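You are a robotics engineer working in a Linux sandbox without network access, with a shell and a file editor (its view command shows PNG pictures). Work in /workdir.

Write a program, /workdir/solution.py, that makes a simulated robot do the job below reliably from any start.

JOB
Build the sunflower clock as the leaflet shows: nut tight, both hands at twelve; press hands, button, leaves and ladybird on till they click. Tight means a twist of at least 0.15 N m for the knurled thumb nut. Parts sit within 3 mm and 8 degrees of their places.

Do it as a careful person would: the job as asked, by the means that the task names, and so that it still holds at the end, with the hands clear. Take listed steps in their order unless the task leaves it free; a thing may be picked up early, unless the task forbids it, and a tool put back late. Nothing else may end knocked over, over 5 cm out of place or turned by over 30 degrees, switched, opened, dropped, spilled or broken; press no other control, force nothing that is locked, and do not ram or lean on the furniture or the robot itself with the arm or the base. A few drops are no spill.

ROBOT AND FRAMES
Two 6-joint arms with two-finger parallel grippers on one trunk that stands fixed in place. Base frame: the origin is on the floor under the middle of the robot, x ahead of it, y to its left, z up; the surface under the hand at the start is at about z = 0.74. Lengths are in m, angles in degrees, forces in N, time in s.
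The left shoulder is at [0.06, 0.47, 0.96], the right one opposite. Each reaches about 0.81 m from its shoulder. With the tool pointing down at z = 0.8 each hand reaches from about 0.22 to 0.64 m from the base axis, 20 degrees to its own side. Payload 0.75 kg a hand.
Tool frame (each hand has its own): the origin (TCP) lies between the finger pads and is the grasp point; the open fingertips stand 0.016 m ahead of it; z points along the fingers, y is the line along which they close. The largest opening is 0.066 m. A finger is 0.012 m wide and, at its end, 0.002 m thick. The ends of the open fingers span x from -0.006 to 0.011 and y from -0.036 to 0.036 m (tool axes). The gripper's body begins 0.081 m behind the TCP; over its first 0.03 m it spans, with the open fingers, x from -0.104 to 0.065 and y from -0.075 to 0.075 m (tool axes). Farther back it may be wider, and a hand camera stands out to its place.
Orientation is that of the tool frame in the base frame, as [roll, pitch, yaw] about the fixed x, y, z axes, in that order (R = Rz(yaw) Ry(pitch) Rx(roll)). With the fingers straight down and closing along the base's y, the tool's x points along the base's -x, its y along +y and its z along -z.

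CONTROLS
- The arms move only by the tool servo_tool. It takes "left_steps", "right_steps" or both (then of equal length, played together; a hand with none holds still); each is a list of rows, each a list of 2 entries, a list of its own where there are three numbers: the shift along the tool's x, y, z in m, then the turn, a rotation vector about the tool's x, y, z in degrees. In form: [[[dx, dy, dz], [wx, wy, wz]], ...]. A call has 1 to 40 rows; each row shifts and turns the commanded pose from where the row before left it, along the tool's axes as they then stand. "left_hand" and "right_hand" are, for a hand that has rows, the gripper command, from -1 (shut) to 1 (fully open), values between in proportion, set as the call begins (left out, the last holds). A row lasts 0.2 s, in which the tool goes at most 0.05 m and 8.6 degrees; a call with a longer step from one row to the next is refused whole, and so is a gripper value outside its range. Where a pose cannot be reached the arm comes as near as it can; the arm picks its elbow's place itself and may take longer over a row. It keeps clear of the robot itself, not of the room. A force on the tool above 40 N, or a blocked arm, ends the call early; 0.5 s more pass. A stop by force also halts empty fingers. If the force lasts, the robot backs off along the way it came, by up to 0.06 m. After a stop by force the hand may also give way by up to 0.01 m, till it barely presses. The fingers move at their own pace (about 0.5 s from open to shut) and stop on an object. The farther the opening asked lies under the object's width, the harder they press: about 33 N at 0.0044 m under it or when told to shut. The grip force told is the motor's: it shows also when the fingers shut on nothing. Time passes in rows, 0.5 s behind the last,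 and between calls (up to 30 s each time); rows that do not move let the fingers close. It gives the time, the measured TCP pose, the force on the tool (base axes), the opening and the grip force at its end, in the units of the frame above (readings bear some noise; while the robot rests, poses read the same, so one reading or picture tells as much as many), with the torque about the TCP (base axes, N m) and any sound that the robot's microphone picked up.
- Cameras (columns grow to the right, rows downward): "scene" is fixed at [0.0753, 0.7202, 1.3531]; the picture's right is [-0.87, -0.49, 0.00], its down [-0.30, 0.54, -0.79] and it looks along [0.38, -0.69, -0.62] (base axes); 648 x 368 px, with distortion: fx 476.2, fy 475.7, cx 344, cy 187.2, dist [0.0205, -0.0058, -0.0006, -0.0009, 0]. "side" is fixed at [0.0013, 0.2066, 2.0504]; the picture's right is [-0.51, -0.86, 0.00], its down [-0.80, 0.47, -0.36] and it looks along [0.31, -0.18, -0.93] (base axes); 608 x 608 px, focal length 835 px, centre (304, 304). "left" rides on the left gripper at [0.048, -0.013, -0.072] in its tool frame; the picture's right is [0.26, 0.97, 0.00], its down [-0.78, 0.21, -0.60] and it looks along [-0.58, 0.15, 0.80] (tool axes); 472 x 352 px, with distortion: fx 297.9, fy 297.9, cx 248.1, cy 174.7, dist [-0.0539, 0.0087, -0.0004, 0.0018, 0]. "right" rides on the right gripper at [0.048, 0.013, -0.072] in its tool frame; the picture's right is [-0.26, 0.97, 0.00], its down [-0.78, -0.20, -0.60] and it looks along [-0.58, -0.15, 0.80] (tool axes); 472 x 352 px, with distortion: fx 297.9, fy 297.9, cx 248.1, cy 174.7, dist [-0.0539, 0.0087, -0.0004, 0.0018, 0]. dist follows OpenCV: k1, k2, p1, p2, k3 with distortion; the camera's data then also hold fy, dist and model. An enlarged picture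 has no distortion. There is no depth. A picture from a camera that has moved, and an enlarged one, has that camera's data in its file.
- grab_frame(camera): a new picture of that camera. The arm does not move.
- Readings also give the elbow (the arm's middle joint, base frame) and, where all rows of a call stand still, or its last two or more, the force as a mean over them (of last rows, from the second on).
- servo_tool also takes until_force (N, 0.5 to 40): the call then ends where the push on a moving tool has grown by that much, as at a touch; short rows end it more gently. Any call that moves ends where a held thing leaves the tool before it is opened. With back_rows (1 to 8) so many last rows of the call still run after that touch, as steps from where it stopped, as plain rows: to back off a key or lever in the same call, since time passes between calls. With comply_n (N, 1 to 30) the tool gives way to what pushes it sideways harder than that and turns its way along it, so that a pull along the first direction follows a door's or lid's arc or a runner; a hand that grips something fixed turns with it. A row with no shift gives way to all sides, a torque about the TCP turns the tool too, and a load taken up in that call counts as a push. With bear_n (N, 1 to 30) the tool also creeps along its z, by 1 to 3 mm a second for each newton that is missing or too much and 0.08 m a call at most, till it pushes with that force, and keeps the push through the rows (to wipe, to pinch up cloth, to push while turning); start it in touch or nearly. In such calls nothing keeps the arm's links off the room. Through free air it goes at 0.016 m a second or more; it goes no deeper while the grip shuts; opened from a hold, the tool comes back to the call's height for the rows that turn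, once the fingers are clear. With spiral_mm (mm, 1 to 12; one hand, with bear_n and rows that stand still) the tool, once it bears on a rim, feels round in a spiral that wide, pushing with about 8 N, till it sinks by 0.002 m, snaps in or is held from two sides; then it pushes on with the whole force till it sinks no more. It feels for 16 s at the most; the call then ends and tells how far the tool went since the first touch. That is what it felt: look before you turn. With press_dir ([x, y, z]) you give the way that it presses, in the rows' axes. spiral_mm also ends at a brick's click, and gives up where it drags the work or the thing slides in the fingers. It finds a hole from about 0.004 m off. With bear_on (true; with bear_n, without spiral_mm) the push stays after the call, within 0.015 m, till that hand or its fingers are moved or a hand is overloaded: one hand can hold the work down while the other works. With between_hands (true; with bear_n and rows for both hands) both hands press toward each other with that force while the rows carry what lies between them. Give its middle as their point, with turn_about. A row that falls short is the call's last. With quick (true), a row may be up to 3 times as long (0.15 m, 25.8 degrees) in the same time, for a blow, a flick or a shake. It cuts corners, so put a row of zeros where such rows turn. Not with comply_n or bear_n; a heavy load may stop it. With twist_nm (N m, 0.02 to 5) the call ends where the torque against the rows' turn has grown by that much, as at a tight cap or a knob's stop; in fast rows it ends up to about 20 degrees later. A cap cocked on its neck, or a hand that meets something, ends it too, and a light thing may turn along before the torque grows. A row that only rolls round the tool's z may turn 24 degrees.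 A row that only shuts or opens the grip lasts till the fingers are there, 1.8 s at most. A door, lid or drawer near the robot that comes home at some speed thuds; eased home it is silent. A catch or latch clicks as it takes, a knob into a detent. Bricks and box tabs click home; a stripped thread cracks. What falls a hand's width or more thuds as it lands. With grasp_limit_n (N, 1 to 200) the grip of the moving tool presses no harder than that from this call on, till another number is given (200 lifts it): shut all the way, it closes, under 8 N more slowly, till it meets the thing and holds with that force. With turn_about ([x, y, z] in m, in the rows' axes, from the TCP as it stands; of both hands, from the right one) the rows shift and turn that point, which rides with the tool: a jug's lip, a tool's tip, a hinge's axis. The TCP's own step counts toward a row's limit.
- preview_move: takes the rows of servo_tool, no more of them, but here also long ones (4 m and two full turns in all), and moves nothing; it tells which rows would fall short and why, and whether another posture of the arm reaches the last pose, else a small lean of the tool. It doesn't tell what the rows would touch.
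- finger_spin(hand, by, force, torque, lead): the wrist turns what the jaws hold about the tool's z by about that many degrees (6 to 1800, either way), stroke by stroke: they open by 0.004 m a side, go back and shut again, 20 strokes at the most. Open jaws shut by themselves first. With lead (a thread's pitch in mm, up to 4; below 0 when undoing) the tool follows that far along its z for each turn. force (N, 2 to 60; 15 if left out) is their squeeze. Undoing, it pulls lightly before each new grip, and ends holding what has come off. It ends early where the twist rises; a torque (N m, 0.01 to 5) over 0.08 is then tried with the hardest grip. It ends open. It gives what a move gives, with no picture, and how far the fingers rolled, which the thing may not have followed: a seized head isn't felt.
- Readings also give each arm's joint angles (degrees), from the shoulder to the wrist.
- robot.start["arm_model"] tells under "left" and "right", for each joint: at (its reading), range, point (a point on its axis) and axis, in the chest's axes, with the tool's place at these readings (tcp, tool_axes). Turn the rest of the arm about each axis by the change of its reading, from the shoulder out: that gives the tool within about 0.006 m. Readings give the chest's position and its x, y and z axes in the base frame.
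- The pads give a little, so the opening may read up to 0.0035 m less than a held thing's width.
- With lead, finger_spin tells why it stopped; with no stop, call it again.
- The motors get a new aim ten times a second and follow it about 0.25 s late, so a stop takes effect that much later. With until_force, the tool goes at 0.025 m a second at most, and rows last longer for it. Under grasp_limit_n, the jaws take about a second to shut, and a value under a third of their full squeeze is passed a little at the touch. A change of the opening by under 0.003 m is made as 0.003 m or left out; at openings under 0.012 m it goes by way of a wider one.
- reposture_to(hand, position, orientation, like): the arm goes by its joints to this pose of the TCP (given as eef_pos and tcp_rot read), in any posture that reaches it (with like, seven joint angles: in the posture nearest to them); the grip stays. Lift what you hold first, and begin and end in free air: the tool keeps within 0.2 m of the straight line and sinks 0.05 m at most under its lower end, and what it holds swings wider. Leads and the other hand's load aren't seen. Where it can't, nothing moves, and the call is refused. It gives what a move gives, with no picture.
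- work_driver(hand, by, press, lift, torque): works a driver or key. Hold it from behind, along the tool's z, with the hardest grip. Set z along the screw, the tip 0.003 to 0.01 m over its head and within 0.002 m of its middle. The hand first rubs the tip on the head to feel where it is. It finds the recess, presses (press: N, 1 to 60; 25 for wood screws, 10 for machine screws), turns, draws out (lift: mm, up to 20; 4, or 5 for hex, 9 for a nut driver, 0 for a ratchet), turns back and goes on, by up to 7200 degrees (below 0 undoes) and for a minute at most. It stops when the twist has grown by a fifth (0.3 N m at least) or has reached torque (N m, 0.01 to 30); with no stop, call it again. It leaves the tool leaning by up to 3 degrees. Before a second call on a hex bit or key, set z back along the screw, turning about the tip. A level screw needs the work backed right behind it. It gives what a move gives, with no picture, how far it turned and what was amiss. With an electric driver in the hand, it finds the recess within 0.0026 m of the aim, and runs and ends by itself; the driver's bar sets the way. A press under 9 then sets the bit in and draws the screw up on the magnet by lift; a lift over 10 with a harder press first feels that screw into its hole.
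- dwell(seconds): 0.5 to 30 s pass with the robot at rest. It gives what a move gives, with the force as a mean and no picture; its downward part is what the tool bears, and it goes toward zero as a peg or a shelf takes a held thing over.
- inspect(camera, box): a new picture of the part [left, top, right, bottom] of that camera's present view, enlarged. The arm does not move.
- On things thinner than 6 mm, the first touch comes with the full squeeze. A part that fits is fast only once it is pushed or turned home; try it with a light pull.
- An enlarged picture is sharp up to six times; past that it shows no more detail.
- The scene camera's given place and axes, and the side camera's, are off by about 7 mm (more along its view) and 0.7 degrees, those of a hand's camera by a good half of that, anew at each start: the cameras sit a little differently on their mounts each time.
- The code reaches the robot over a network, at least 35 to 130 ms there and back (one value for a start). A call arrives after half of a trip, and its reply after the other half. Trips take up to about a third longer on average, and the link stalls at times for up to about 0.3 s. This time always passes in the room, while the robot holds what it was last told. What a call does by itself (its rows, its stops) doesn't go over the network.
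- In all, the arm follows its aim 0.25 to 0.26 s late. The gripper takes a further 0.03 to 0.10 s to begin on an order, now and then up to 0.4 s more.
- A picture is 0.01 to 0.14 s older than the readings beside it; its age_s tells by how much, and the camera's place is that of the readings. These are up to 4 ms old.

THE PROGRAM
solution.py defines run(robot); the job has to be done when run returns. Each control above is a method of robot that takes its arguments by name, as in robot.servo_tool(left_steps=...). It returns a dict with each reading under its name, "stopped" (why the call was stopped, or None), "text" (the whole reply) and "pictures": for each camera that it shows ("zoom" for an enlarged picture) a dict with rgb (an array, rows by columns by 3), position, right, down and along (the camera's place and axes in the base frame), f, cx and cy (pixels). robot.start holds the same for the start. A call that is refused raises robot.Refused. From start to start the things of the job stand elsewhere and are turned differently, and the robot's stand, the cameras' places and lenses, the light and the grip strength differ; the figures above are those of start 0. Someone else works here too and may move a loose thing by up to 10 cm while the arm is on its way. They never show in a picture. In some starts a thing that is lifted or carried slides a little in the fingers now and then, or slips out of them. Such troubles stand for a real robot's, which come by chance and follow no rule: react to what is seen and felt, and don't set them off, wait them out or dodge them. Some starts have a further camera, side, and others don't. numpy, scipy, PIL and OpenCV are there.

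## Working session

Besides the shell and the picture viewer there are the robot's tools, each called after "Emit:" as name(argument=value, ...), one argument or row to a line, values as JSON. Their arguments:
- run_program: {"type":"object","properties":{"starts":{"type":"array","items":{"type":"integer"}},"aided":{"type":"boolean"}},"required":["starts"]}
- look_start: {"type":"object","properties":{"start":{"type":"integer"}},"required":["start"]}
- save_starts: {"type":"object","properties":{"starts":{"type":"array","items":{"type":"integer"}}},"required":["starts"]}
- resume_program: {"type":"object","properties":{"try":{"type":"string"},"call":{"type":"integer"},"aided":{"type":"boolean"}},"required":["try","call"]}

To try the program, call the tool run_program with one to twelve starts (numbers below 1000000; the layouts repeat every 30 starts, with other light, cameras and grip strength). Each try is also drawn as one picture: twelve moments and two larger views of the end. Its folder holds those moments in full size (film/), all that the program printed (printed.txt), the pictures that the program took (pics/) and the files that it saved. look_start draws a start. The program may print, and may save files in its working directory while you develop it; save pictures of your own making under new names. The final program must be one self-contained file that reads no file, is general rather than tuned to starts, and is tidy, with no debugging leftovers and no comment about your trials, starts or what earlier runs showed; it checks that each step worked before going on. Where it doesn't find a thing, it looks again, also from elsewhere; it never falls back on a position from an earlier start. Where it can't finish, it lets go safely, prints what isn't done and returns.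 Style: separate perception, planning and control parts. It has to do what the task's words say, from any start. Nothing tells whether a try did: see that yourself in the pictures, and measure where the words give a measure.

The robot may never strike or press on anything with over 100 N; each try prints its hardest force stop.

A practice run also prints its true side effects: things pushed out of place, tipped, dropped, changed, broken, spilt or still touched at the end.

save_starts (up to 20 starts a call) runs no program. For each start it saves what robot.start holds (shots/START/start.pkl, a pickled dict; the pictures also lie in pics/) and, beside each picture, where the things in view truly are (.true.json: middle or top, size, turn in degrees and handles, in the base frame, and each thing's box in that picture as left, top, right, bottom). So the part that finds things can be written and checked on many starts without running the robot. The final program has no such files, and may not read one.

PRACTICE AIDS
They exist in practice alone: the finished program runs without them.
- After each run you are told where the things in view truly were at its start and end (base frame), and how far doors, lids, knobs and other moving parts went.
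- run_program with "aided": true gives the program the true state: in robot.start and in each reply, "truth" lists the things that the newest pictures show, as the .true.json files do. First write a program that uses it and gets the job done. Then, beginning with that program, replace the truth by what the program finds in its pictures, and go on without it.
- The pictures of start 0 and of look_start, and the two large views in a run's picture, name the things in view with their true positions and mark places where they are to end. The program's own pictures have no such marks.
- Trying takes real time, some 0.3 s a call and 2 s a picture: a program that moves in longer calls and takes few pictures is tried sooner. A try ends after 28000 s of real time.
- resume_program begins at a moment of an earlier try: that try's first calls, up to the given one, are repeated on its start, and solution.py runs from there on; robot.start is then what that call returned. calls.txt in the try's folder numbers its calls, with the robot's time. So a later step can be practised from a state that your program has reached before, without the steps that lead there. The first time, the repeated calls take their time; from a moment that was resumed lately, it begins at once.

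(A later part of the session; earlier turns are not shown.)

```bash
cd /workdir; wc -l src/*.py dev/*.py dev/*.sh; cat src/00_head.py src/10_kit.py
```

```text
   249 src/00_head.py
   173 src/10_kit.py
   317 src/20_track.py
   126 src/22_colour.py
   235 src/25_scene.py
    75 src/30_kin.py
   280 src/35_plan.py
   202 src/40_arm.py
   447 src/50_job.py
    18 dev/a4.py
    35 dev/an.py
    19 dev/cal1.py
    76 dev/cal2.py
    46 dev/calib.py
    13 dev/common.py
    18 dev/e1.py
    13 dev/e2.py
    33 dev/e3.py
    16 dev/e4.py
    26 dev/e5.py
   150 dev/hook.py
     7 dev/lay.py
     7 dev/lg.py
    12 dev/mont.py
    36 dev/nw.py
    10 dev/ov.py
    59 dev/params.py
    14 dev/plot.py
    10 dev/tr.py
   242 dev/track_old.py
     5 dev/x0.py
    12 dev/x1.py
    12 dev/x2.py
    31 dev/x3.py
    21 dev/x4.py
    62 dev/xbase.py
    25 dev/xnut.py
     5 dev/build.sh
     3 dev/show.sh
     3 dev/sum.sh
  3143 total
"""Builds the sunflower clock with two arms.

The file has five parts: geometry, the kit's shapes, perception, planning and
control. Lengths are in metres and angles in radians unless a name says mm or
the value is passed through np.radians.
"""
import functools
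import itertools
from dataclasses import dataclass, replace

import cv2
import numpy as np
from scipy.optimize import least_squares
from scipy.spatial import ConvexHull
from scipy.spatial.transform import Rotation

MM = 1e-3
DEG = np.pi / 180
TABLE_Z = 0.74
UP = np.array([0.0, 0.0, 1.0])
HANGING = np.diag([1.0, -1.0, -1.0, 1.0])


# =============================================================================
# Geometry
# =============================================================================

def pose_of(position=(0, 0, 0), rotation=np.eye(3)):
    pose = np.eye(4)
    pose[:3, :3], pose[:3, 3] = rotation, position
    return pose


def turn(vector):
    return cv2.Rodrigues(np.asarray(vector, float))[0]


def turn_vector(rotation):
    return Rotation.from_matrix(rotation[:3, :3]).as_rotvec()


def nearest_rotation(matrix):
    left, _, right = np.linalg.svd(matrix)
    return left @ right


def flat_pose(x, y, z=0.0, yaw=0.0):
    return pose_of((x, y, z), turn(UP * yaw))


def inverse(pose):
    return pose_of(-pose[:3, :3].T @ pose[:3, 3], pose[:3, :3].T)


def apply(pose, points):
    return np.asarray(points) @ pose[:3, :3].T + pose[:3, 3]


def nudge(pose, step):
    """The pose shifted and turned along its own axes."""
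    return pose @ pose_of(step[:3], turn(step[3:]))


def step_between(first, second):
    """The inverse of nudge."""
    relative = inverse(first) @ second
    return np.r_[relative[:3, 3], turn_vector(relative)]


def shifted(pose, shift):
    return pose_of(pose[:3, 3] + shift, pose[:3, :3])


def yaw_of(pose):
    return np.arctan2(pose[1, 0] - pose[0, 1], pose[0, 0] + pose[1, 1])


def tilt_of(pose):
    return np.arccos(np.clip(pose[2, 2], -1, 1))


def wrap(angle, period=2 * np.pi):
    return (angle + period / 2) % period - period / 2


def heading(angle):
    return np.array([np.cos(angle), np.sin(angle), 0.0])


def bearing_of(vector):
    return np.arctan2(vector[1], vector[0])


def norm(vectors):
    return np.linalg.norm(vectors, axis=-1)


def unit(vectors):
    return vectors / np.maximum(norm(vectors), 1e-12)[..., None]


def circle(radius, sides=48, phase=0.0):
    angles = phase + np.arange(sides) * 2 * np.pi / sides
    return radius * np.c_[np.cos(angles), np.sin(angles)]


class Prism:
    """A flat shape of even thickness: an outline and holes, all counter-clockwise, in mm."""
    CELL = 0.1 * MM

    def __init__(self, outline, holes, bottom, top):
        self.loops = [np.asarray(outline, float) * MM] + [np.asarray(h, float)[::-1] * MM for h in holes]
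        self.bottom, self.top = bottom * MM, top * MM
        self.corner = self.loops[0].min(0) - MM
        self.raster = None

    def hull_points(self):
        return np.vstack([np.c_[self.loops[0], np.full(len(self.loops[0]), z)] for z in (self.bottom, self.top)])

    def edges(self, eye, spacing):
        """Points and tangents on the edges that show from the eye."""
        points, tangents = [], []
        for loop in self.loops:
            sides = np.roll(loop, -1, 0) - loop
            ends = np.cumsum(norm(sides))
            count = max(int(ends[-1] / spacing), 8)
            along = (np.arange(count) + 0.5) * ends[-1] / count
            side = np.searchsorted(ends, along)
            ways = unit(sides)
            flat = loop[side] + sides[side] - ways[side] * (ends[side] - along)[:, None]
            facing = ways[:, 1] * (eye[0] - loop[:, 0]) - ways[:, 0] * (eye[1] - loop[:, 1]) > 0
            for z, open_face in ((self.top, eye[2] > self.top), (self.bottom, eye[2] < self.bottom)):
                shown = facing[side] | open_face
                points.append(np.c_[flat, np.full(count, z)][shown])
                tangents.append(np.c_[ways[side], np.zeros(count)][shown])
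            before = np.roll(ways, 1, 0)
            convex = before[:, 0] * ways[:, 1] - before[:, 1] * ways[:, 0] > 0
            for corner in loop[convex & (facing != np.roll(facing, 1))]:
                slant = norm(eye[:2] - corner) / norm(eye - np.r_[corner, self.top])
                rungs = int((self.top - self.bottom) * slant / spacing)
                heights = self.bottom + (np.arange(rungs) + 0.5) / max(rungs, 1) * (self.top - self.bottom)
                points.append(np.c_[np.tile(corner, (rungs, 1)), heights])
                tangents.append(np.tile(UP, (rungs, 1)))
        return np.vstack(points), np.vstack(tangents)

    def contains(self, points):
        if self.raster is None:
            size = np.ceil((self.loops[0].max(0) + MM - self.corner) / self.CELL).astype(int)
            raster = np.zeros(size[::-1], np.uint8)
            cv2.fillPoly(raster, [np.int32((loop - self.corner) / self.CELL) for loop in self.loops], 1)
            self.raster = cv2.erode(raster, np.ones((3, 3), np.uint8)).astype(bool)
        cells = np.clip(((points[..., :2] - self.corner) / self.CELL).astype(int), 0,
                        np.array(self.raster.shape[::-1]) - 1)
        return self.raster[cells[..., 1], cells[..., 0]]

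    def hides(self, points, eye):
        return hides_within(self, points, eye, 14)


class Lathe:
    """An upright turned shape: (radius, height) pairs from the bottom up, in mm."""

    def __init__(self, profile, centre=(0, 0), creases=()):
        self.profile = np.asarray(profile, float) * MM
        self.centre = np.r_[centre, 0.0] * MM
        self.creases = creases
        self.bottom, self.top = self.profile[0, 1], self.profile[-1, 1]

    def hull_points(self):
        return np.vstack([np.c_[circle(r, 16), np.full(16, z)] for r, z in self.profile]) + self.centre

    def edges(self, eye, spacing):
        """Points and tangents on the outline, and on the marked creases, as seen from the eye."""
        eye = eye - self.centre
        bearing, away = np.arctan2(eye[1], eye[0]), np.hypot(*eye[:2])
        rise = np.diff(self.profile, axis=0)
        normals = np.vstack([[0, -1], unit(np.c_[rise[:, 1], -rise[:, 0]]), [0, 1]])
        points, tangents = [], []
        for index, (radius, z) in enumerate(self.profile):
            count = max(int(2 * np.pi * radius / spacing), 6)
            angles = bearing + (np.arange(count) + 0.5) * 2 * np.pi / count
            below, above = (n[0] * (away * np.cos(angles - bearing) - radius) + n[1] * (eye[2] - z) > 0
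                            for n in normals[index:index + 2])
            angles = angles[(below | above) if index in self.creases else (below != above)]
            points.append(np.c_[radius * np.cos(angles), radius * np.sin(angles), np.full(len(angles), z)])
            tangents.append(np.c_[-np.sin(angles), np.cos(angles), np.zeros(len(angles))])
        for (radius, z), (wider, higher), (out, up) in zip(self.profile, rise, normals[1:]):
            limb = (radius - up / max(out, 1e-9) * (eye[2] - z)) / max(away, 1e-9)
            if abs(limb) >= 1:
                continue
            for angle in (bearing - np.arccos(limb), bearing + np.arccos(limb)):
                start, way = radius * heading(angle) + z * UP, wider * heading(angle) + higher * UP
                count = int(norm(np.cross(way, unit(eye - start))) / spacing + 0.5)
                points.append(start + np.outer((np.arange(count) + 0.5) / max(count, 1), way))
                tangents.append(np.tile(unit(way), (count, 1)))
        return np.vstack(points) + self.centre, np.vstack(tangents)

    def contains(self, points):
        radius = np.interp(points[..., 2], self.profile[:, 1], self.profile[:, 0])
        return norm(points[..., :2] - self.centre[:2]) < radius - 0.08 * MM

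    def hides(self, points, eye):
        return hides_within(self, points, eye, 24)


def hides_within(solid, points, eye, probes):
    """Whether the lines from the points to the eye pass through an upright solid."""
    rays = eye - points
    climb = np.where(np.abs(rays[:, 2]) < 1e-9, 1e-9, rays[:, 2])
    enter, leave = np.sort(np.clip(np.c_[solid.bottom - points[:, 2], solid.top - points[:, 2]]
                                   / climb[:, None], 0, 1), axis=1).T
    shares = enter[:, None] + np.outer(leave - enter, np.linspace(0.02, 0.98, probes))
    return solid.contains(points[:, None] + shares[..., None] * rays[:, None]).any(1) & (leave - enter > 1e-5)


class Block:
    """A convex shape given by its corners in mm. Among the cut corners, where it goes on, it has no edges."""

    def __init__(self, corners, cut=()):
        self.corners = np.array([*corners, *cut], float) * MM
        hull = ConvexHull(self.corners)
        self.planes = hull.equations
        ridges = [(face, other, *np.delete(hull.simplices[face], k))
                  for face, others in enumerate(hull.neighbors) for k, other in enumerate(others) if face < other]
        self.ridges = [ridge for ridge in ridges if min(ridge[2:]) < len(corners)]

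    def hull_points(self):
        return self.corners

    def edges(self, eye, spacing):
        """Points and tangents on the outline as seen from the eye."""
        facing = self.planes @ np.r_[eye, 1] > 0
        points, tangents = [np.zeros((0, 3))], [np.zeros((0, 3))]
        for face, other, first, second in self.ridges:
            if facing[face] != facing[other]:
                start, way = self.corners[first], self.corners[second] - self.corners[first]
                count = int(norm(np.cross(way, unit(eye - start))) / spacing + 0.5)
                points.append(start + np.outer((np.arange(count) + 0.5) / max(count, 1), way))
                tangents.append(np.tile(unit(way), (count, 1)))
        return np.vstack(points), np.vstack(tangents)

    def distance(self, points):
        return (points @ self.planes[:, :3].T + self.planes[:, 3]).max(1)

    def hides(self, points, eye):
        outside = points @ self.planes[:, :3].T + self.planes[:, 3] + 0.03 * MM
        rate = (eye - points) @ self.planes[:, :3].T
        crossing = -outside / np.where(np.abs(rate) < 1e-12, 1e-12, rate)
        return (np.where(rate < 0, crossing, 0).max(1).clip(0) < np.where(rate >= 0, crossing, 1).min(1).clip(None, 1))


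# =============================================================================
# The kit and the gripper (sizes in mm)
# =============================================================================

def turned(points, degrees):
    return np.asarray(points, float) @ turn(UP * degrees * DEG)[:2, :2].T


def arc(radius, start, end, count):
    angles = np.linspace(start, end, count)
    return radius * np.c_[np.cos(angles), np.sin(angles)]


def mirrored(half):
    """A petal or leaf along x from its upper edge, which starts at the tip."""
    return [(u, -v) for u, v in half[:0:-1]] + half


def house(half_width, eaves, ridge, top, bottom):
    return [(-half_width, bottom), (half_width, bottom), (half_width, eaves),
            (ridge, top), (-ridge, top), (-half_width, eaves)]


def petal_ring(petal, phase):
    outline = np.vstack([turned(petal, phase + 30 * k) for k in range(12)])
    return [Prism(outline, [house(14.8, 5.3, 5.35, 15.8, -12.8)], 0, 10.55)]


def washer(radius, hole, thickness):
    return [Prism(circle(radius), [circle(hole, 24)], 0, thickness)]


def knurled_washer():
    teeth = circle(1, 48) * np.tile([13.4, 12.4], 24)[:, None]
    return [Prism(teeth, [circle(4.53, 24)], 0, 9.6)]


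def clock_hand(length, hole):
    neck = np.arcsin(4.5 / 8.92)
    arrow = [(4.5, length - 16.9), (7.5, length - 15), (0, length), (-7.5, length - 15), (-4.5, length - 16.9)]
    return [Prism([*arrow, *arc(8.92, np.pi / 2 + neck, 2.5 * np.pi - neck, 32)], [circle(hole, 24)], 0, 8.95)]


def leaf_pair():
    leaf = mirrored([(69.1, 0), (61.5, 5.8), (54, 10.1), (45, 13.9), (34, 15.9), (23, 14.1), (15.5, 10.5), (8.5, 4.6)])
    return washer(10.45, 3.66, 11.6) + [Prism(turned(leaf, angle), [], 0, 11.6) for angle in (10, 190)]


def stalk_shape():
    neck = np.arcsin(15 / 46.8)
    plate = [(-15, -160), (15, -160), *arc(46.8, neck - np.pi / 2, 1.5 * np.pi - neck, 64)]
    shaft = [[(3.85, 41.3), (3.85, 64)], [(2.67, 64), (2.67, 77.8)], [(1.93, 77.8), (1.93, 88.2)],
             [(1.3, 88.2), (1.3, 92.9), (0.8, 94.4)]]
    return ([Prism(plate, [], 0, 21.5), Prism(house(14, 5, 5.8, 14.07, -12), [], 21.5, 41.3)]
            + [Lathe(profile) for profile in shaft]
            + [Lathe([(2.93, 21.5), (2.93, 28.8), (1.44, 30.8)], (0, y)) for y in (-112, -144)])


@dataclass(frozen=True)
class Pinch:
    """Where the fingertips take a part: their middle, the bearing of the tool's x axis, and the part's width there."""
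    x: float
    y: float
    z: float
    bearing: float
    width: float
    cost: float = 0.0


@dataclass(eq=False)
class Kind:
    """A part of the kit. Its frame has its origin at the foot of its hole and, once built in, the stalk's axes."""
    name: str
    colours: tuple
    solids: list
    period: int             # the turn in degrees after which it looks the same; 0 if it is round
    pinches: list
    seat: tuple = ()        # where its origin ends on the stalk
    gates: tuple = ()       # on its way down: the height of each tip or shoulder, and how well it must be centred there
    clicks: bool = False
    lookalikes: tuple = ()  # other poses in which its outline is nearly the same

    def skin(self):
        """Points spread over its upper side."""
        hull = np.vstack([solid.hull_points() for solid in self.solids])
        spacing = max(2 * MM, np.ptp(hull[:, :2], axis=0).max() / 40)
        axes = [np.arange(low + spacing / 2, high, spacing) for low, high in zip(hull.min(0)[:2], hull.max(0)[:2])]
        heights = np.arange(0.5 * MM, 0.05, 0.5 * MM)
        grid = np.stack(np.meshgrid(*axes, heights), -1).reshape(-1, len(heights), 3)
        filled = np.any([s.contains(grid) & (heights > s.bottom) & (heights < s.top) for s in self.solids], axis=0)
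        return np.c_[grid[:, 0, :2], (filled * heights).max(1) + 0.7 * MM][filled.any(1)]

    def rim(self):
        """Its skin, and points all along its upper edges."""
        edges = [solid.edges(np.array([0.3, 0, 1.0]), 3 * MM)[0] for solid in self.solids]
        return np.vstack([self.skin[::2], *edges])

    def seat_pose(self):
        return pose_of(np.array(self.seat) * MM)


def rim_pinches(width):
    return [Pinch(0, 0, 1.5, bearing, width) for bearing in range(0, 360, 15)]


def hub_pinches(axis, width):
    return [Pinch(0, 0, 1.5, bearing + skew, width, abs(skew) / 8) for bearing in (axis, axis + 180) for skew in (0, -20, 20)]


def petal_pinches(phase, radius, width):
    """Across each pair of neighbouring petals, where their outer edges run parallel."""
    return [Pinch(*turned((radius, 0), bearing), 1.5, bearing, width) for bearing in range(phase, 360, 30)]


PETAL_TURNS = tuple(flat_pose(0, 0, 0, angle * DEG) for angle in range(30, 360, 30))

STALK = Kind('stalk', ('green',), stalk_shape(), 360,
             [Pinch(0, y, 5, bearing, 30, -y / 40) for y in (-72, -90) for bearing in (90, 270)]
             + [Pinch(0, -3, 25, bearing, 28, 3) for bearing in (90, 270)]
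             + [Pinch(0, 1, 25, bearing, 26, 3) for bearing in (0, 180)])
RING = Kind('large petal ring', ('orange',),
            petal_ring(mirrored([(81.9, 0), (72.8, 7.4), (60.7, 11.7), (49.3, 12.4), (38.4, 9.6)]), 15),
            360, petal_pinches(0, 66, 53), (0, 0, 22), ((94.4, 5), (43, 1.0)), lookalikes=PETAL_TURNS)
DIAL = Kind('numbered petal ring', ('yellow',),
            petal_ring(mirrored([(73.9, 0), (65.75, 7.5), (54.8, 11.65), (46, 12.3)])[:-1], 0),
            360, petal_pinches(15, 60.5, 50), (0, 0, 33), ((94.4, 5), (43, 1.0)), lookalikes=PETAL_TURNS)
DISC = Kind('seed disc', ('brown',), washer(27.9, 4.68, 11.6), 0, rim_pinches(56), (0, 0, 44),
            ((94.4, 2), (77.8, 1.5), (64, 0.8)))
NUT = Kind('thumb nut', ('ochre', 'white', 'yellow'), knurled_washer(), 0, rim_pinches(26), (0, 0, 56),
           ((94.4, 2), (77.8, 1.5), (64, 0.7)))
HOUR = Kind('hour hand', ('red',), clock_hand(40.9, 3.02), 360, hub_pinches(90, 18), (0, 0, 69),
            ((94.4, 1.2), (88.2, 0.9), (77.8, 0.5)),
            clicks=True, lookalikes=(flat_pose(0, 32 * MM, 0, np.pi),))
MINUTE = Kind('minute hand', ('blue',), clock_hand(63.9, 2.31), 360, hub_pinches(90, 18), (0, 0, 79.5),
              ((94.4, 0.9), (88.2, 0.5)),
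              clicks=True, lookalikes=(flat_pose(0, 55 * MM, 0, np.pi),))
BUTTON = Kind('button', ('ochre', 'yellow'), [Lathe([(7.47, 0), (7.47, 8.3), (5.7, 11.5), (2.8, 13.5), (0.2, 14)])],
              0, rim_pinches(15), (0, 0, 89), ((94.4, 0.5),), clicks=True)
LEAVES = Kind('leaves', ('green',), leaf_pair(), 180, hub_pinches(10, 21), (0, -112, 22), ((30.8, 0.9),), clicks=True)
LADYBIRD = Kind('ladybird', ('red',), [Lathe([(11.6, 0), (11.6, 9.3), (10.15, 13.4), (6.7, 16.5), (0.2, 17.6)])],
                0, rim_pinches(23), (0, -144, 22), ((30.8, 0.9),), clicks=True)
STEPS = (RING, DIAL, DISC, NUT, HOUR, MINUTE, BUTTON, LEAVES, LADYBIRD)
KIT = (STALK, *STEPS)
CLOCK = replace(STALK, colours=('green', 'orange', 'yellow', 'brown', 'ochre', 'red', 'blue'),
                solids=STALK.solids + RING.solids)
STEM_END = Pinch(0, -152, 6, 270, 30)
NUT_TRAVEL = 5 * MM

FULL_OPENING = 66 * MM
FINGERTIPS = np.array([4.0, 0.0, 15.0]) * MM


def box_corners(xs, ys, zs):
    return list(itertools.product(xs, ys, zs))


def finger_shape(side):
    """The blade of the finger on that side of the tool's y, with the inner face of its tip at y = 0."""
    return Block(box_corners((-0.8, 9.1), (-0.1 * side, 1.55 * side), (14,)),
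                 box_corners((-14.2, 16.8), (3.5 * side, 17.9 * side), (-24,)))


def finger_root(side):
    return Block([], box_corners((-14.2, 16.8), (3.5 * side, 17.9 * side), (-24,))
                 + box_corners((-28, 27), (5 * side, 24 * side), (-62,)))


PALM = Block([], box_corners((-104, 30), (-75, 75), (-81, -130)))
CAMERA_HOUSING = Block([], box_corners((34, 66), (-28, 28), (-68, -110)))
```

```bash
cd /workdir; cat src/20_track.py src/22_colour.py
```

```text
# =============================================================================
# Perception: fitting shapes to the edges in pictures
# =============================================================================

class Frame:
    """A pose relative to a parent frame."""

    def __init__(self, local, parent=None):
        self.local, self.parent = local, parent

    def world(self):
        return self.local if self.parent is None else self.parent.world() @ self.local

    def chain(self):
        return [self] + (self.parent.chain() if self.parent else [])

    def attach(self, parent):
        """Makes the frame ride on another one, or on none, from where it is."""
        self.local = self.world() if parent is None else inverse(parent.world()) @ self.world()
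        self.parent = parent


class Body:
    """Solids that ride on a frame."""

    def __init__(self, solids, frame):
        self.solids, self.frame = solids, frame
        self.hull = np.vstack([solid.hull_points() for solid in solids])
        self.middle = (self.hull.min(0) + self.hull.max(0)) / 2
        self.radius = norm(self.hull - self.middle).max()

    def world_hull(self):
        return apply(self.frame.world(), self.hull)

    def hides(self, points, eye):
        """Which of the world points the body hides from the eye."""
        to_body = inverse(self.frame.world())
        points, eye = apply(to_body, points), apply(to_body, eye)
        near = np.flatnonzero(norm(np.cross(unit(points - eye), self.middle - eye)) < self.radius)
        result = np.zeros(len(points), bool)
        if len(near):
            result[near] = np.any([solid.hides(points[near], eye) for solid in self.solids], axis=0)
        return result


def balance(normals):
    """Weights, summing to one, under which edges of a rare direction count as much as those of a common one."""
    weights = (normals @ np.linalg.inv(normals.T @ normals + 15 * np.eye(2)) * normals).sum(1)
    return weights / max(weights.sum(), 1e-9)


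def hidden(points, eye, bodies):
    return np.any([body.hides(points, eye) for body in bodies], axis=0)


class View:
    """An enlarged picture, which has no distortion, and the frame of the camera that took it."""

    def __init__(self, picture, frame):
        self.rgb = np.asarray(picture['rgb'])
        self.image = cv2.GaussianBlur(self.rgb.astype(np.float32), (0, 0), 0.7)
        self.focal = float(picture['f'])
        self.centre = np.array([picture['cx'], picture['cy']], float) - 0.5
        self.size = np.array(self.rgb.shape[1::-1])
        self.frame = frame
        self.fields = {}

    def eye(self):
        return self.frame.world()[:3, 3]

    def project(self, points):
        local = apply(inverse(self.frame.world()), points)
        return self.centre + self.focal * local[..., :2] / np.maximum(local[..., 2:], 1e-3)

    def inside(self, pixels, margin=0):
        return ((pixels >= margin) & (pixels <= self.size - 1 - margin)).all(-1)

    def scale_at(self, point):
        """Pixels per metre."""
        return self.focal / max(norm(point - self.eye()), 0.03)

    def sample(self, pixels):
        pixels = np.ascontiguousarray(pixels, np.float32)
        return cv2.remap(self.image, pixels[..., 0], pixels[..., 1], cv2.INTER_LINEAR, borderMode=cv2.BORDER_REPLICATE)

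    def edge_fields(self, shrink, border):
        """For eight directions, how clearly each pixel of the shrunk picture lies on an edge across that direction."""
        if (shrink, border) not in self.fields:
            image = cv2.resize(self.image, None, fx=1 / shrink, fy=1 / shrink, interpolation=cv2.INTER_AREA)
            image = cv2.GaussianBlur(image, (0, 0), 0.8)
            dx, dy = (cv2.Sobel(image, cv2.CV_32F, a, 1 - a, scale=1 / 8) for a in (1, 0))
            xx, xy, yy = (dx * dx).sum(2), (dx * dy).sum(2), (dy * dy).sum(2)
            fields = []
            for angle in np.arange(8) * np.pi / 8:
                across = np.cos(angle) ** 2 * xx + np.sin(2 * angle) * xy + np.sin(angle) ** 2 * yy
                field = across / (xx + yy + 1) * np.sqrt(np.maximum(across, 0) / (xx + yy + 150))
                fields.append(np.pad(np.float32(field), border))
            self.fields[shrink, border] = fields
        return self.fields[shrink, border]

    def best_place(self, pixels, normals, reach, zoom, spin):
        """The points as they lie best on edges, when shifted by up to reach pixels, zoomed and spun by up to that much."""
        shrink = max(1.5, round(reach / 18, 1))
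        span = int(np.ceil(reach / shrink))
        fields = self.edge_fields(shrink, 2 * span)
        every = max(1, len(pixels) // 120)
        angles, weights = np.arctan2(normals[::every, 1], normals[::every, 0]), balance(normals)[::every]
        bins = np.round(angles / np.pi * len(fields)).astype(int) % len(fields)
        middle = pixels.mean(0)
        spokes = (pixels - middle) @ [1, 1j]
        pitch = 2.5 * shrink / np.abs(spokes).max()
        grid = np.arange(-span, span + 1) / span
        nearness = 1 - 0.1 * (grid[:, None] ** 2 + grid ** 2)
        trials = []
        for a, b in itertools.product(*(np.linspace(-1, 1, 2 * n + 1) if n else [0] for n in
                                        (min(round(zoom / pitch), 5), min(round(spin / pitch), 5)))):
            moved = spokes * np.exp(a * zoom + 1j * b * spin)
            moved = middle + np.c_[moved.real, moved.imag]
            cells = np.round((moved[::every] + 0.5) / shrink - 0.5).astype(int) + span
            cells = np.clip(cells, 0, np.array(fields[0].shape[::-1]) - 2 * span - 1)
            windows = np.array([fields[k][y:y + 2 * span + 1, x:x + 2 * span + 1] for k, (x, y) in zip(bins, cells)])
            total = nearness * np.tensordot(np.float32(weights), windows, 1)
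            y, x = np.unravel_index(total.argmax(), total.shape)
            trials.append((total.max() * (1 - 0.05 * (a * a + b * b)), moved + (np.array([x, y]) - span) * shrink))
        return max(trials, key=lambda trial: trial[0])[1]


class Outline:
    """The edge points of one body that one view shows, and where the picture has them."""
    SPACING = 4.0
    MIN_CONTRAST = 3.5

    def __init__(self, view, body, hiders):
        self.view, self.body = view, body
        pose, eye = body.frame.world(), view.eye()
        self.scale = view.scale_at(apply(pose, body.middle))
        spacing = max(self.SPACING / self.scale, 0.3 * MM)
        edges = [solid.edges(apply(inverse(pose), eye), spacing) for solid in body.solids]
        points, tangents = (np.vstack(e) for e in zip(*edges))
        world = apply(pose, points)
        self.kept = np.flatnonzero(view.inside(view.project(world), 3))
        self.kept = self.kept[~hidden(world[self.kept], eye, hiders)]
        self.points, self.tangents = points[self.kept], tangents[self.kept]
        self.targets = self.normals = self.found = None

    def projected(self):
        pose = self.body.frame.world()
        pixels = self.view.project(apply(pose, self.points))
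        ways = unit(self.view.project(apply(pose, self.points + 1e-4 * self.tangents)) - pixels)
        return pixels, ways[:, ::-1] * [1, -1]

    def search(self, reach):
        """Looks along each normal, so many pixels far, for the nearest clear edge that runs the right way."""
        pixels, self.normals = self.projected()
        offsets = np.arange(-np.ceil(reach) - 2, np.ceil(reach) + 2.1, 0.5)
        lines = pixels[:, None] + offsets[None, :, None] * self.normals[:, None]
        sideways = 1.2 * (self.normals[:, ::-1] * [1, -1])[:, None]
        left, middle, right = (self.view.sample(lines + k * sideways) for k in (-1, 0, 1))
        profile = (left + middle + right) / 3
        across = norm(profile[:, 4:] - profile[:, :-4]) / 2
        lengthwise = norm(right - left)[:, 2:-2] / 2.4
        offsets = offsets[2:-2]
        before, peak, after = across[:, :-2], across[:, 1:-1], across[:, 2:]
        good = (peak >= before) & (peak > after) & (peak > self.MIN_CONTRAST) & (lengthwise[:, 1:-1] < 0.6 * peak + 1)
        merit = good * np.sqrt(np.minimum(peak, 30)) * np.exp(-(offsets[1:-1] / reach) ** 2)
        rows, best = np.arange(len(pixels)), merit.argmax(1)
        before, peak, after = before[rows, best], peak[rows, best], after[rows, best]
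        offset = offsets[1:-1][best] + 0.25 * (before - after) / np.minimum(before - 2 * peak + after, -1e-6)
        self.found = merit[rows, best] > 0
        self.targets = pixels + np.where(self.found, offset, 0)[:, None] * self.normals

    def residuals(self):
        pixels = self.view.project(apply(self.body.frame.world(), self.points))
        return ((self.targets - pixels) * self.normals).sum(1)

    def jacobians(self, free):
        """For each free frame, how far a step of it moves the points along their normals, in pixels."""
        camera = self.view.frame.world()
        world = apply(self.body.frame.world(), self.points)
        local = apply(inverse(camera), world)
        depth = local[:, 2:]
        pull = np.c_[self.normals, -(self.normals * local[:, :2]).sum(1, keepdims=True) / depth]
        pull = pull * self.view.focal / depth @ camera[:3, :3].T
        on_body, on_camera = self.body.frame.chain(), self.view.frame.chain()
        for frame in on_body + on_camera:
            sign = (frame in on_body) - (frame in on_camera)
            if sign and frame in free:
                pose = frame.world()
                yield frame, sign * np.c_[pull @ pose[:3, :3], np.cross(world - pose[:3, 3], pull) @ pose[:3, :3]]

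    def noise(self):
        """How far off, in pixels, a rightly matched point may lie."""
        return np.hypot(0.5, 0.05 * MM * self.scale)

    def matches(self):
        return self.found & (np.abs(self.residuals()) < 2 * self.noise())


class Fit:
    """Moves free frames until the edges of the tracked bodies lie on those in the views.

    The bodies come in groups that keep together. Each free frame has a slack: how far off it may be, in mm and
    degrees along its own axes.
    """

    def __init__(self, views, groups, hiders, slack):
        self.views, self.groups, self.hiders = views, groups, hiders
        self.priors = {frame: frame.local for frame in slack}
        self.slots = {frame: slice(6 * k, 6 * k + 6) for k, frame in enumerate(slack)}
        self.stiffness = np.concatenate([np.repeat([MM, DEG], 3) * slack[frame] for frame in slack]) ** -2.0
        self.outlines = []

    def visible(self, views, bodies):
        outlines = [Outline(view, body, self.hiders) for view in views for body in bodies]
        return [outline for outline in outlines if len(outline.points) >= 6]

    def catch(self, reach, spin=4 * DEG):
        """Brings each group within a few pixels of where the views show it, from that far off."""
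        caught, farthest = [], 0
        for view, group in itertools.product(self.views, self.groups):
            outlines = self.visible([view], group)
            if sum(len(outline.points) for outline in outlines) < 20:
                continue
            pixels, normals = (np.vstack(values) for values in zip(*(outline.projected() for outline in outlines)))
            reach_pixels = reach * outlines[0].scale
            targets = view.best_place(pixels, normals, reach_pixels, reach_pixels / view.focal, spin)
            farthest = max(farthest, norm(targets - pixels).max())
            for outline in outlines:
                count = len(outline.points)
                outline.normals, outline.found = outline.projected()[1], np.ones(count, bool)
                outline.targets, targets = targets[:count], targets[count:]
            caught += outlines
        for softness in np.geomspace(farthest + 3, 3, 5):
            self.step(caught, softness)
        return self

    def refine(self, reaches=(10, 6, 3, 2)):
        """Searches for the edges, so many pixels far in each round, and closes in on them."""
        for reach in reaches:
            self.outlines = self.visible(self.views, sum(self.groups, []))
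            for outline in self.outlines:
                outline.search(max(reach, 3 * outline.noise()))
            for softness in (reach / 2, reach / 3, reach / 4):
                self.step(self.outlines, softness)
        return self

    def solve(self, reach, spin=4 * DEG, starts=()):
        """Tries from where things are expected, then from other starts, till every view bears every group out.

        A start gives other poses to some frames. The best try stays.
        """
        tries = []
        plan = [({}, 0, 0.62), *((start, 0, 0.62) for start in starts), ({}, reach, 0.5), ({}, 2 * reach, 0)]
        for start, far, enough in plan:
            self.place({**self.priors, **start})
            if far:
                self.catch(far, spin)
            self.refine((9, 6, 3, 2))
            shares = self.shares() or [0]
            poses = {frame: frame.local for frame in self.priors}
            tries.append((np.mean(shares) - 0.02 * bool(tries), min(shares), poses, self.outlines))
            _, worst, poses, outlines = max(tries, key=lambda attempt: attempt[0])
            if worst >= enough:
                break
        self.place(poses)
        self.outlines = outlines
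        return self

    def step(self, outlines, softness):
        """One robust Gauss-Newton step."""
        normal = np.diag(self.stiffness)
        gradient = -self.stiffness * np.concatenate([step_between(p, frame.local) for frame, p in self.priors.items()])
        for outline in outlines:
            residuals = outline.residuals()
            spread = max(outline.noise(), softness)
            weights = outline.found / (1 + (residuals / (1.5 * spread)) ** 2) ** 2 / (2 * min(spread, 3)) ** 2
            rows = np.zeros((len(residuals), len(gradient)))
            for frame, block in outline.jacobians(self.slots):
                rows[:, self.slots[frame]] = block
            normal += rows.T @ (rows * weights[:, None])
            gradient += rows.T @ (weights * residuals)
        step = np.linalg.solve(normal, gradient)
        for frame, slot in self.slots.items():
            frame.local = nudge(frame.local, step[slot])

    def support(self, group, view):
        """The share of the group's edge points that the view bears out, and their number."""
        outlines = [outline for outline in self.outlines if outline.body in group and outline.view is view]
        if not outlines:
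            return 0.0, 0
        matches = np.concatenate([outline.matches() for outline in outlines])
        return matches @ balance(np.vstack([outline.normals for outline in outlines])), len(matches)

    def shares(self):
        supports = [self.support(group, view) for view, group in itertools.product(self.views, self.groups)]
        return [share for share, count in supports if count >= 30]

    def agreement(self, group):
        """How well the views bear the group out; little where they hardly show it."""
        shares, counts = np.array([self.support(group, view) for view in self.views]).T
        weights = np.minimum(counts, 100)
        return shares @ weights / max(weights.sum(), 20)

    def keep(self, least=0.5):
        """Whether the pictures bear out every group; if not, the frames go back to where they were."""
        kept = (all(self.agreement(group) >= least for group in self.groups)
                and all(share >= 0.6 * least for share in self.shares()))
        if not kept:
            self.place(self.priors)
        return kept

    @staticmethod
    def place(poses):
        for frame, pose in poses.items():
            frame.local = pose


# =============================================================================
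# Perception: spotting parts by their colour
# =============================================================================

# Colours as multiples of the table's red, green and blue, which takes out the light and the camera's cast.
COLOURS = {
    'table': [(1, 1, 1), (0.6, 0.6, 0.6)],
    'dark': [(0.15, 0.15, 0.15)],
    'white': [(1.6, 1.75, 1.9)],
    'green': [(0.4, 0.88, 0.69)],
    'orange': [(1.48, 0.95, 0.47)],
    'yellow': [(1.47, 1.34, 0.45)],
    'brown': [(0.69, 0.55, 0.47), (0.45, 0.33, 0.3)],
    'ochre': [(1.14, 1.03, 0.66), (1.55, 1.55, 1.02)],
    'red': [(1.14, 0.4, 0.47)],
    'blue': [(0.34, 0.56, 1.38)],
    'slate': [(0.5, 0.7, 1.0)],
}
PLAIN = ('table', 'dark', 'white')

CELL = 1.5 * MM
MAP_CORNER, MAP_SHAPE = np.array([0.1, -0.5]), (760, 440)


def cells_of(points):
    """Rows and columns on the map of the table."""
    cells = np.clip(np.round((points[..., :2] - MAP_CORNER) / CELL).astype(int), 0, np.array(MAP_SHAPE[::-1]) - 1)
    return cells[..., 1], cells[..., 0]


def look_up(table_map, points):
    return table_map[cells_of(points)]


def disc_mask(radius):
    return cv2.getStructuringElement(cv2.MORPH_ELLIPSE, (2 * round(radius / CELL) + 1,) * 2)


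def colour_features(rgb):
    red, green, blue = np.moveaxis(np.log(np.asarray(rgb, np.float32) + 0.05), -1, 0)
    return np.stack([red - green, blue - green, 0.3 * green], -1)


def table_colour(view):
    """The commonest light colour that the view has where the kit lies."""
    points = [(x, y, TABLE_Z) for x in np.arange(0.28, 0.55, 0.01) for y in np.arange(-0.2, 0.35, 0.01)]
    pixels = view.project(np.array(points))
    colours = view.sample(pixels[view.inside(pixels)][None])[0]
    colours = colours[colours.min(1) > 50]
    features = colour_features(colours / 128)
    alike = norm(features[:, None] - features) < 0.06
    return np.median(colours[alike[alike.sum(1).argmax()]], axis=0)


class ColourView:
    """A view with a colour's name for each pixel."""

    def __init__(self, view, table):
        self.view = view
        names, samples = zip(*[(name, sample) for name in COLOURS for sample in COLOURS[name]])
        features = colour_features(view.image / table)
        self.names = np.array(names)
        self.labels = np.argmin([((features - f) ** 2).sum(-1) for f in colour_features(samples)], axis=0)

    def mask(self, colours):
        return np.isin(self.names, colours)[self.labels].astype(np.uint8)

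    def from_above(self, mask, height):
        """The mask on the map of the table, for things of that height."""
        to_camera = inverse(self.view.frame.world())
        plane = to_camera[:3] @ np.array([[CELL, 0, MAP_CORNER[0]], [0, CELL, MAP_CORNER[1]],
                                          [0, 0, TABLE_Z + height], [0, 0, 1]])
        lens = np.array([[self.view.focal, 0, self.view.centre[0]], [0, self.view.focal, self.view.centre[1]], [0, 0, 1]])
        top = cv2.warpPerspective(mask * np.float32(1), lens @ plane, MAP_SHAPE[::-1],
                                  flags=cv2.INTER_LINEAR | cv2.WARP_INVERSE_MAP)
        rows, columns = np.ogrid[:MAP_SHAPE[0], :MAP_SHAPE[1]]
        depth = plane[2, 0] * columns + plane[2, 1] * rows + plane[2, 2]
        return ((top > 0.5) & (depth > 0) & (depth < 0.65)).astype(np.uint8)

    def candidates(self, kind):
        """Poses on the table where the part's colour has about its shape, the best first."""
        top = self.from_above(self.mask(kind.colours), 0.8 * kind.solids[0].top)
        stencils = stencils_of(kind)
        reach = len(stencils[0][1]) // 2
        area = (stencils[0][1] > 0).sum()
        count, _, boxes, _ = cv2.connectedComponentsWithStats(cv2.dilate(top, disc_mask(CELL)))
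        padded = np.pad(np.float32(top), 2 * reach)
        found = []
        for left, upper, width, height, size in boxes[1:]:
            if size > 0.45 * area:
                margin = reach // 3
                window = padded[upper + reach - margin:upper + height + 3 * reach + margin,
                                left + reach - margin:left + width + 3 * reach + margin]
                peaks = [(*cv2.minMaxLoc(cv2.matchTemplate(window, stencil, cv2.TM_CCORR))[1::2], yaw)
                         for yaw, stencil in stencils]
                merit, cell, yaw = max(peaks)
                place = MAP_CORNER + (np.add(cell, (left, upper)) - margin) * CELL
                found.append((merit, flat_pose(*place, TABLE_Z, yaw)))
        paper = cv2.blur(np.float32(self.from_above(self.mask(['white']), 0)), (35, 35))
        return [pose for merit, pose in sorted(found, key=lambda item: -item[0])
                if merit > 0.35 and look_up(paper, pose[:3, 3]) < 0.35]

    def share(self, body, colours, hiders):
        """How much of the body's visible top has one of the colours."""
        points = apply(body.frame.world(), body.kind.skin)
        pixels = self.view.project(points)
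        shown = self.view.inside(pixels) & ~hidden(points, self.view.eye(), hiders)
        columns, rows = np.round(pixels[shown]).astype(int).T
        return self.mask(colours)[rows, columns].sum() / max(shown.sum(), 1)


@functools.lru_cache(maxsize=None)
def stencils_of(kind):
    """For some turns of the part, weights that count for its footprint and against what lies round it."""
    reach = int((norm(kind.skin[:, :2]).max() + 10 * MM) / CELL)
    grid = np.dstack([*np.meshgrid(*[np.arange(-reach, reach + 1) * CELL] * 2), np.full((2 * reach + 1,) * 2, MM)])
    period = 30 if len(kind.lookalikes) > 1 else kind.period
    stencils = []
    for yaw in np.arange(0, max(period, 1), min(10, max(period, 1) / 6 if period else 10)) * DEG:
        points = apply(flat_pose(0, 0, 0, -yaw), grid)
        inside = np.any([solid.contains(points) for solid in kind.solids], axis=0).astype(np.uint8)
        around = cv2.dilate(inside, disc_mask(8 * MM)) - cv2.dilate(inside, disc_mask(2 * MM))
        stencils.append((yaw, np.float32(inside / inside.sum() - around / around.sum())))
    return stencils
```

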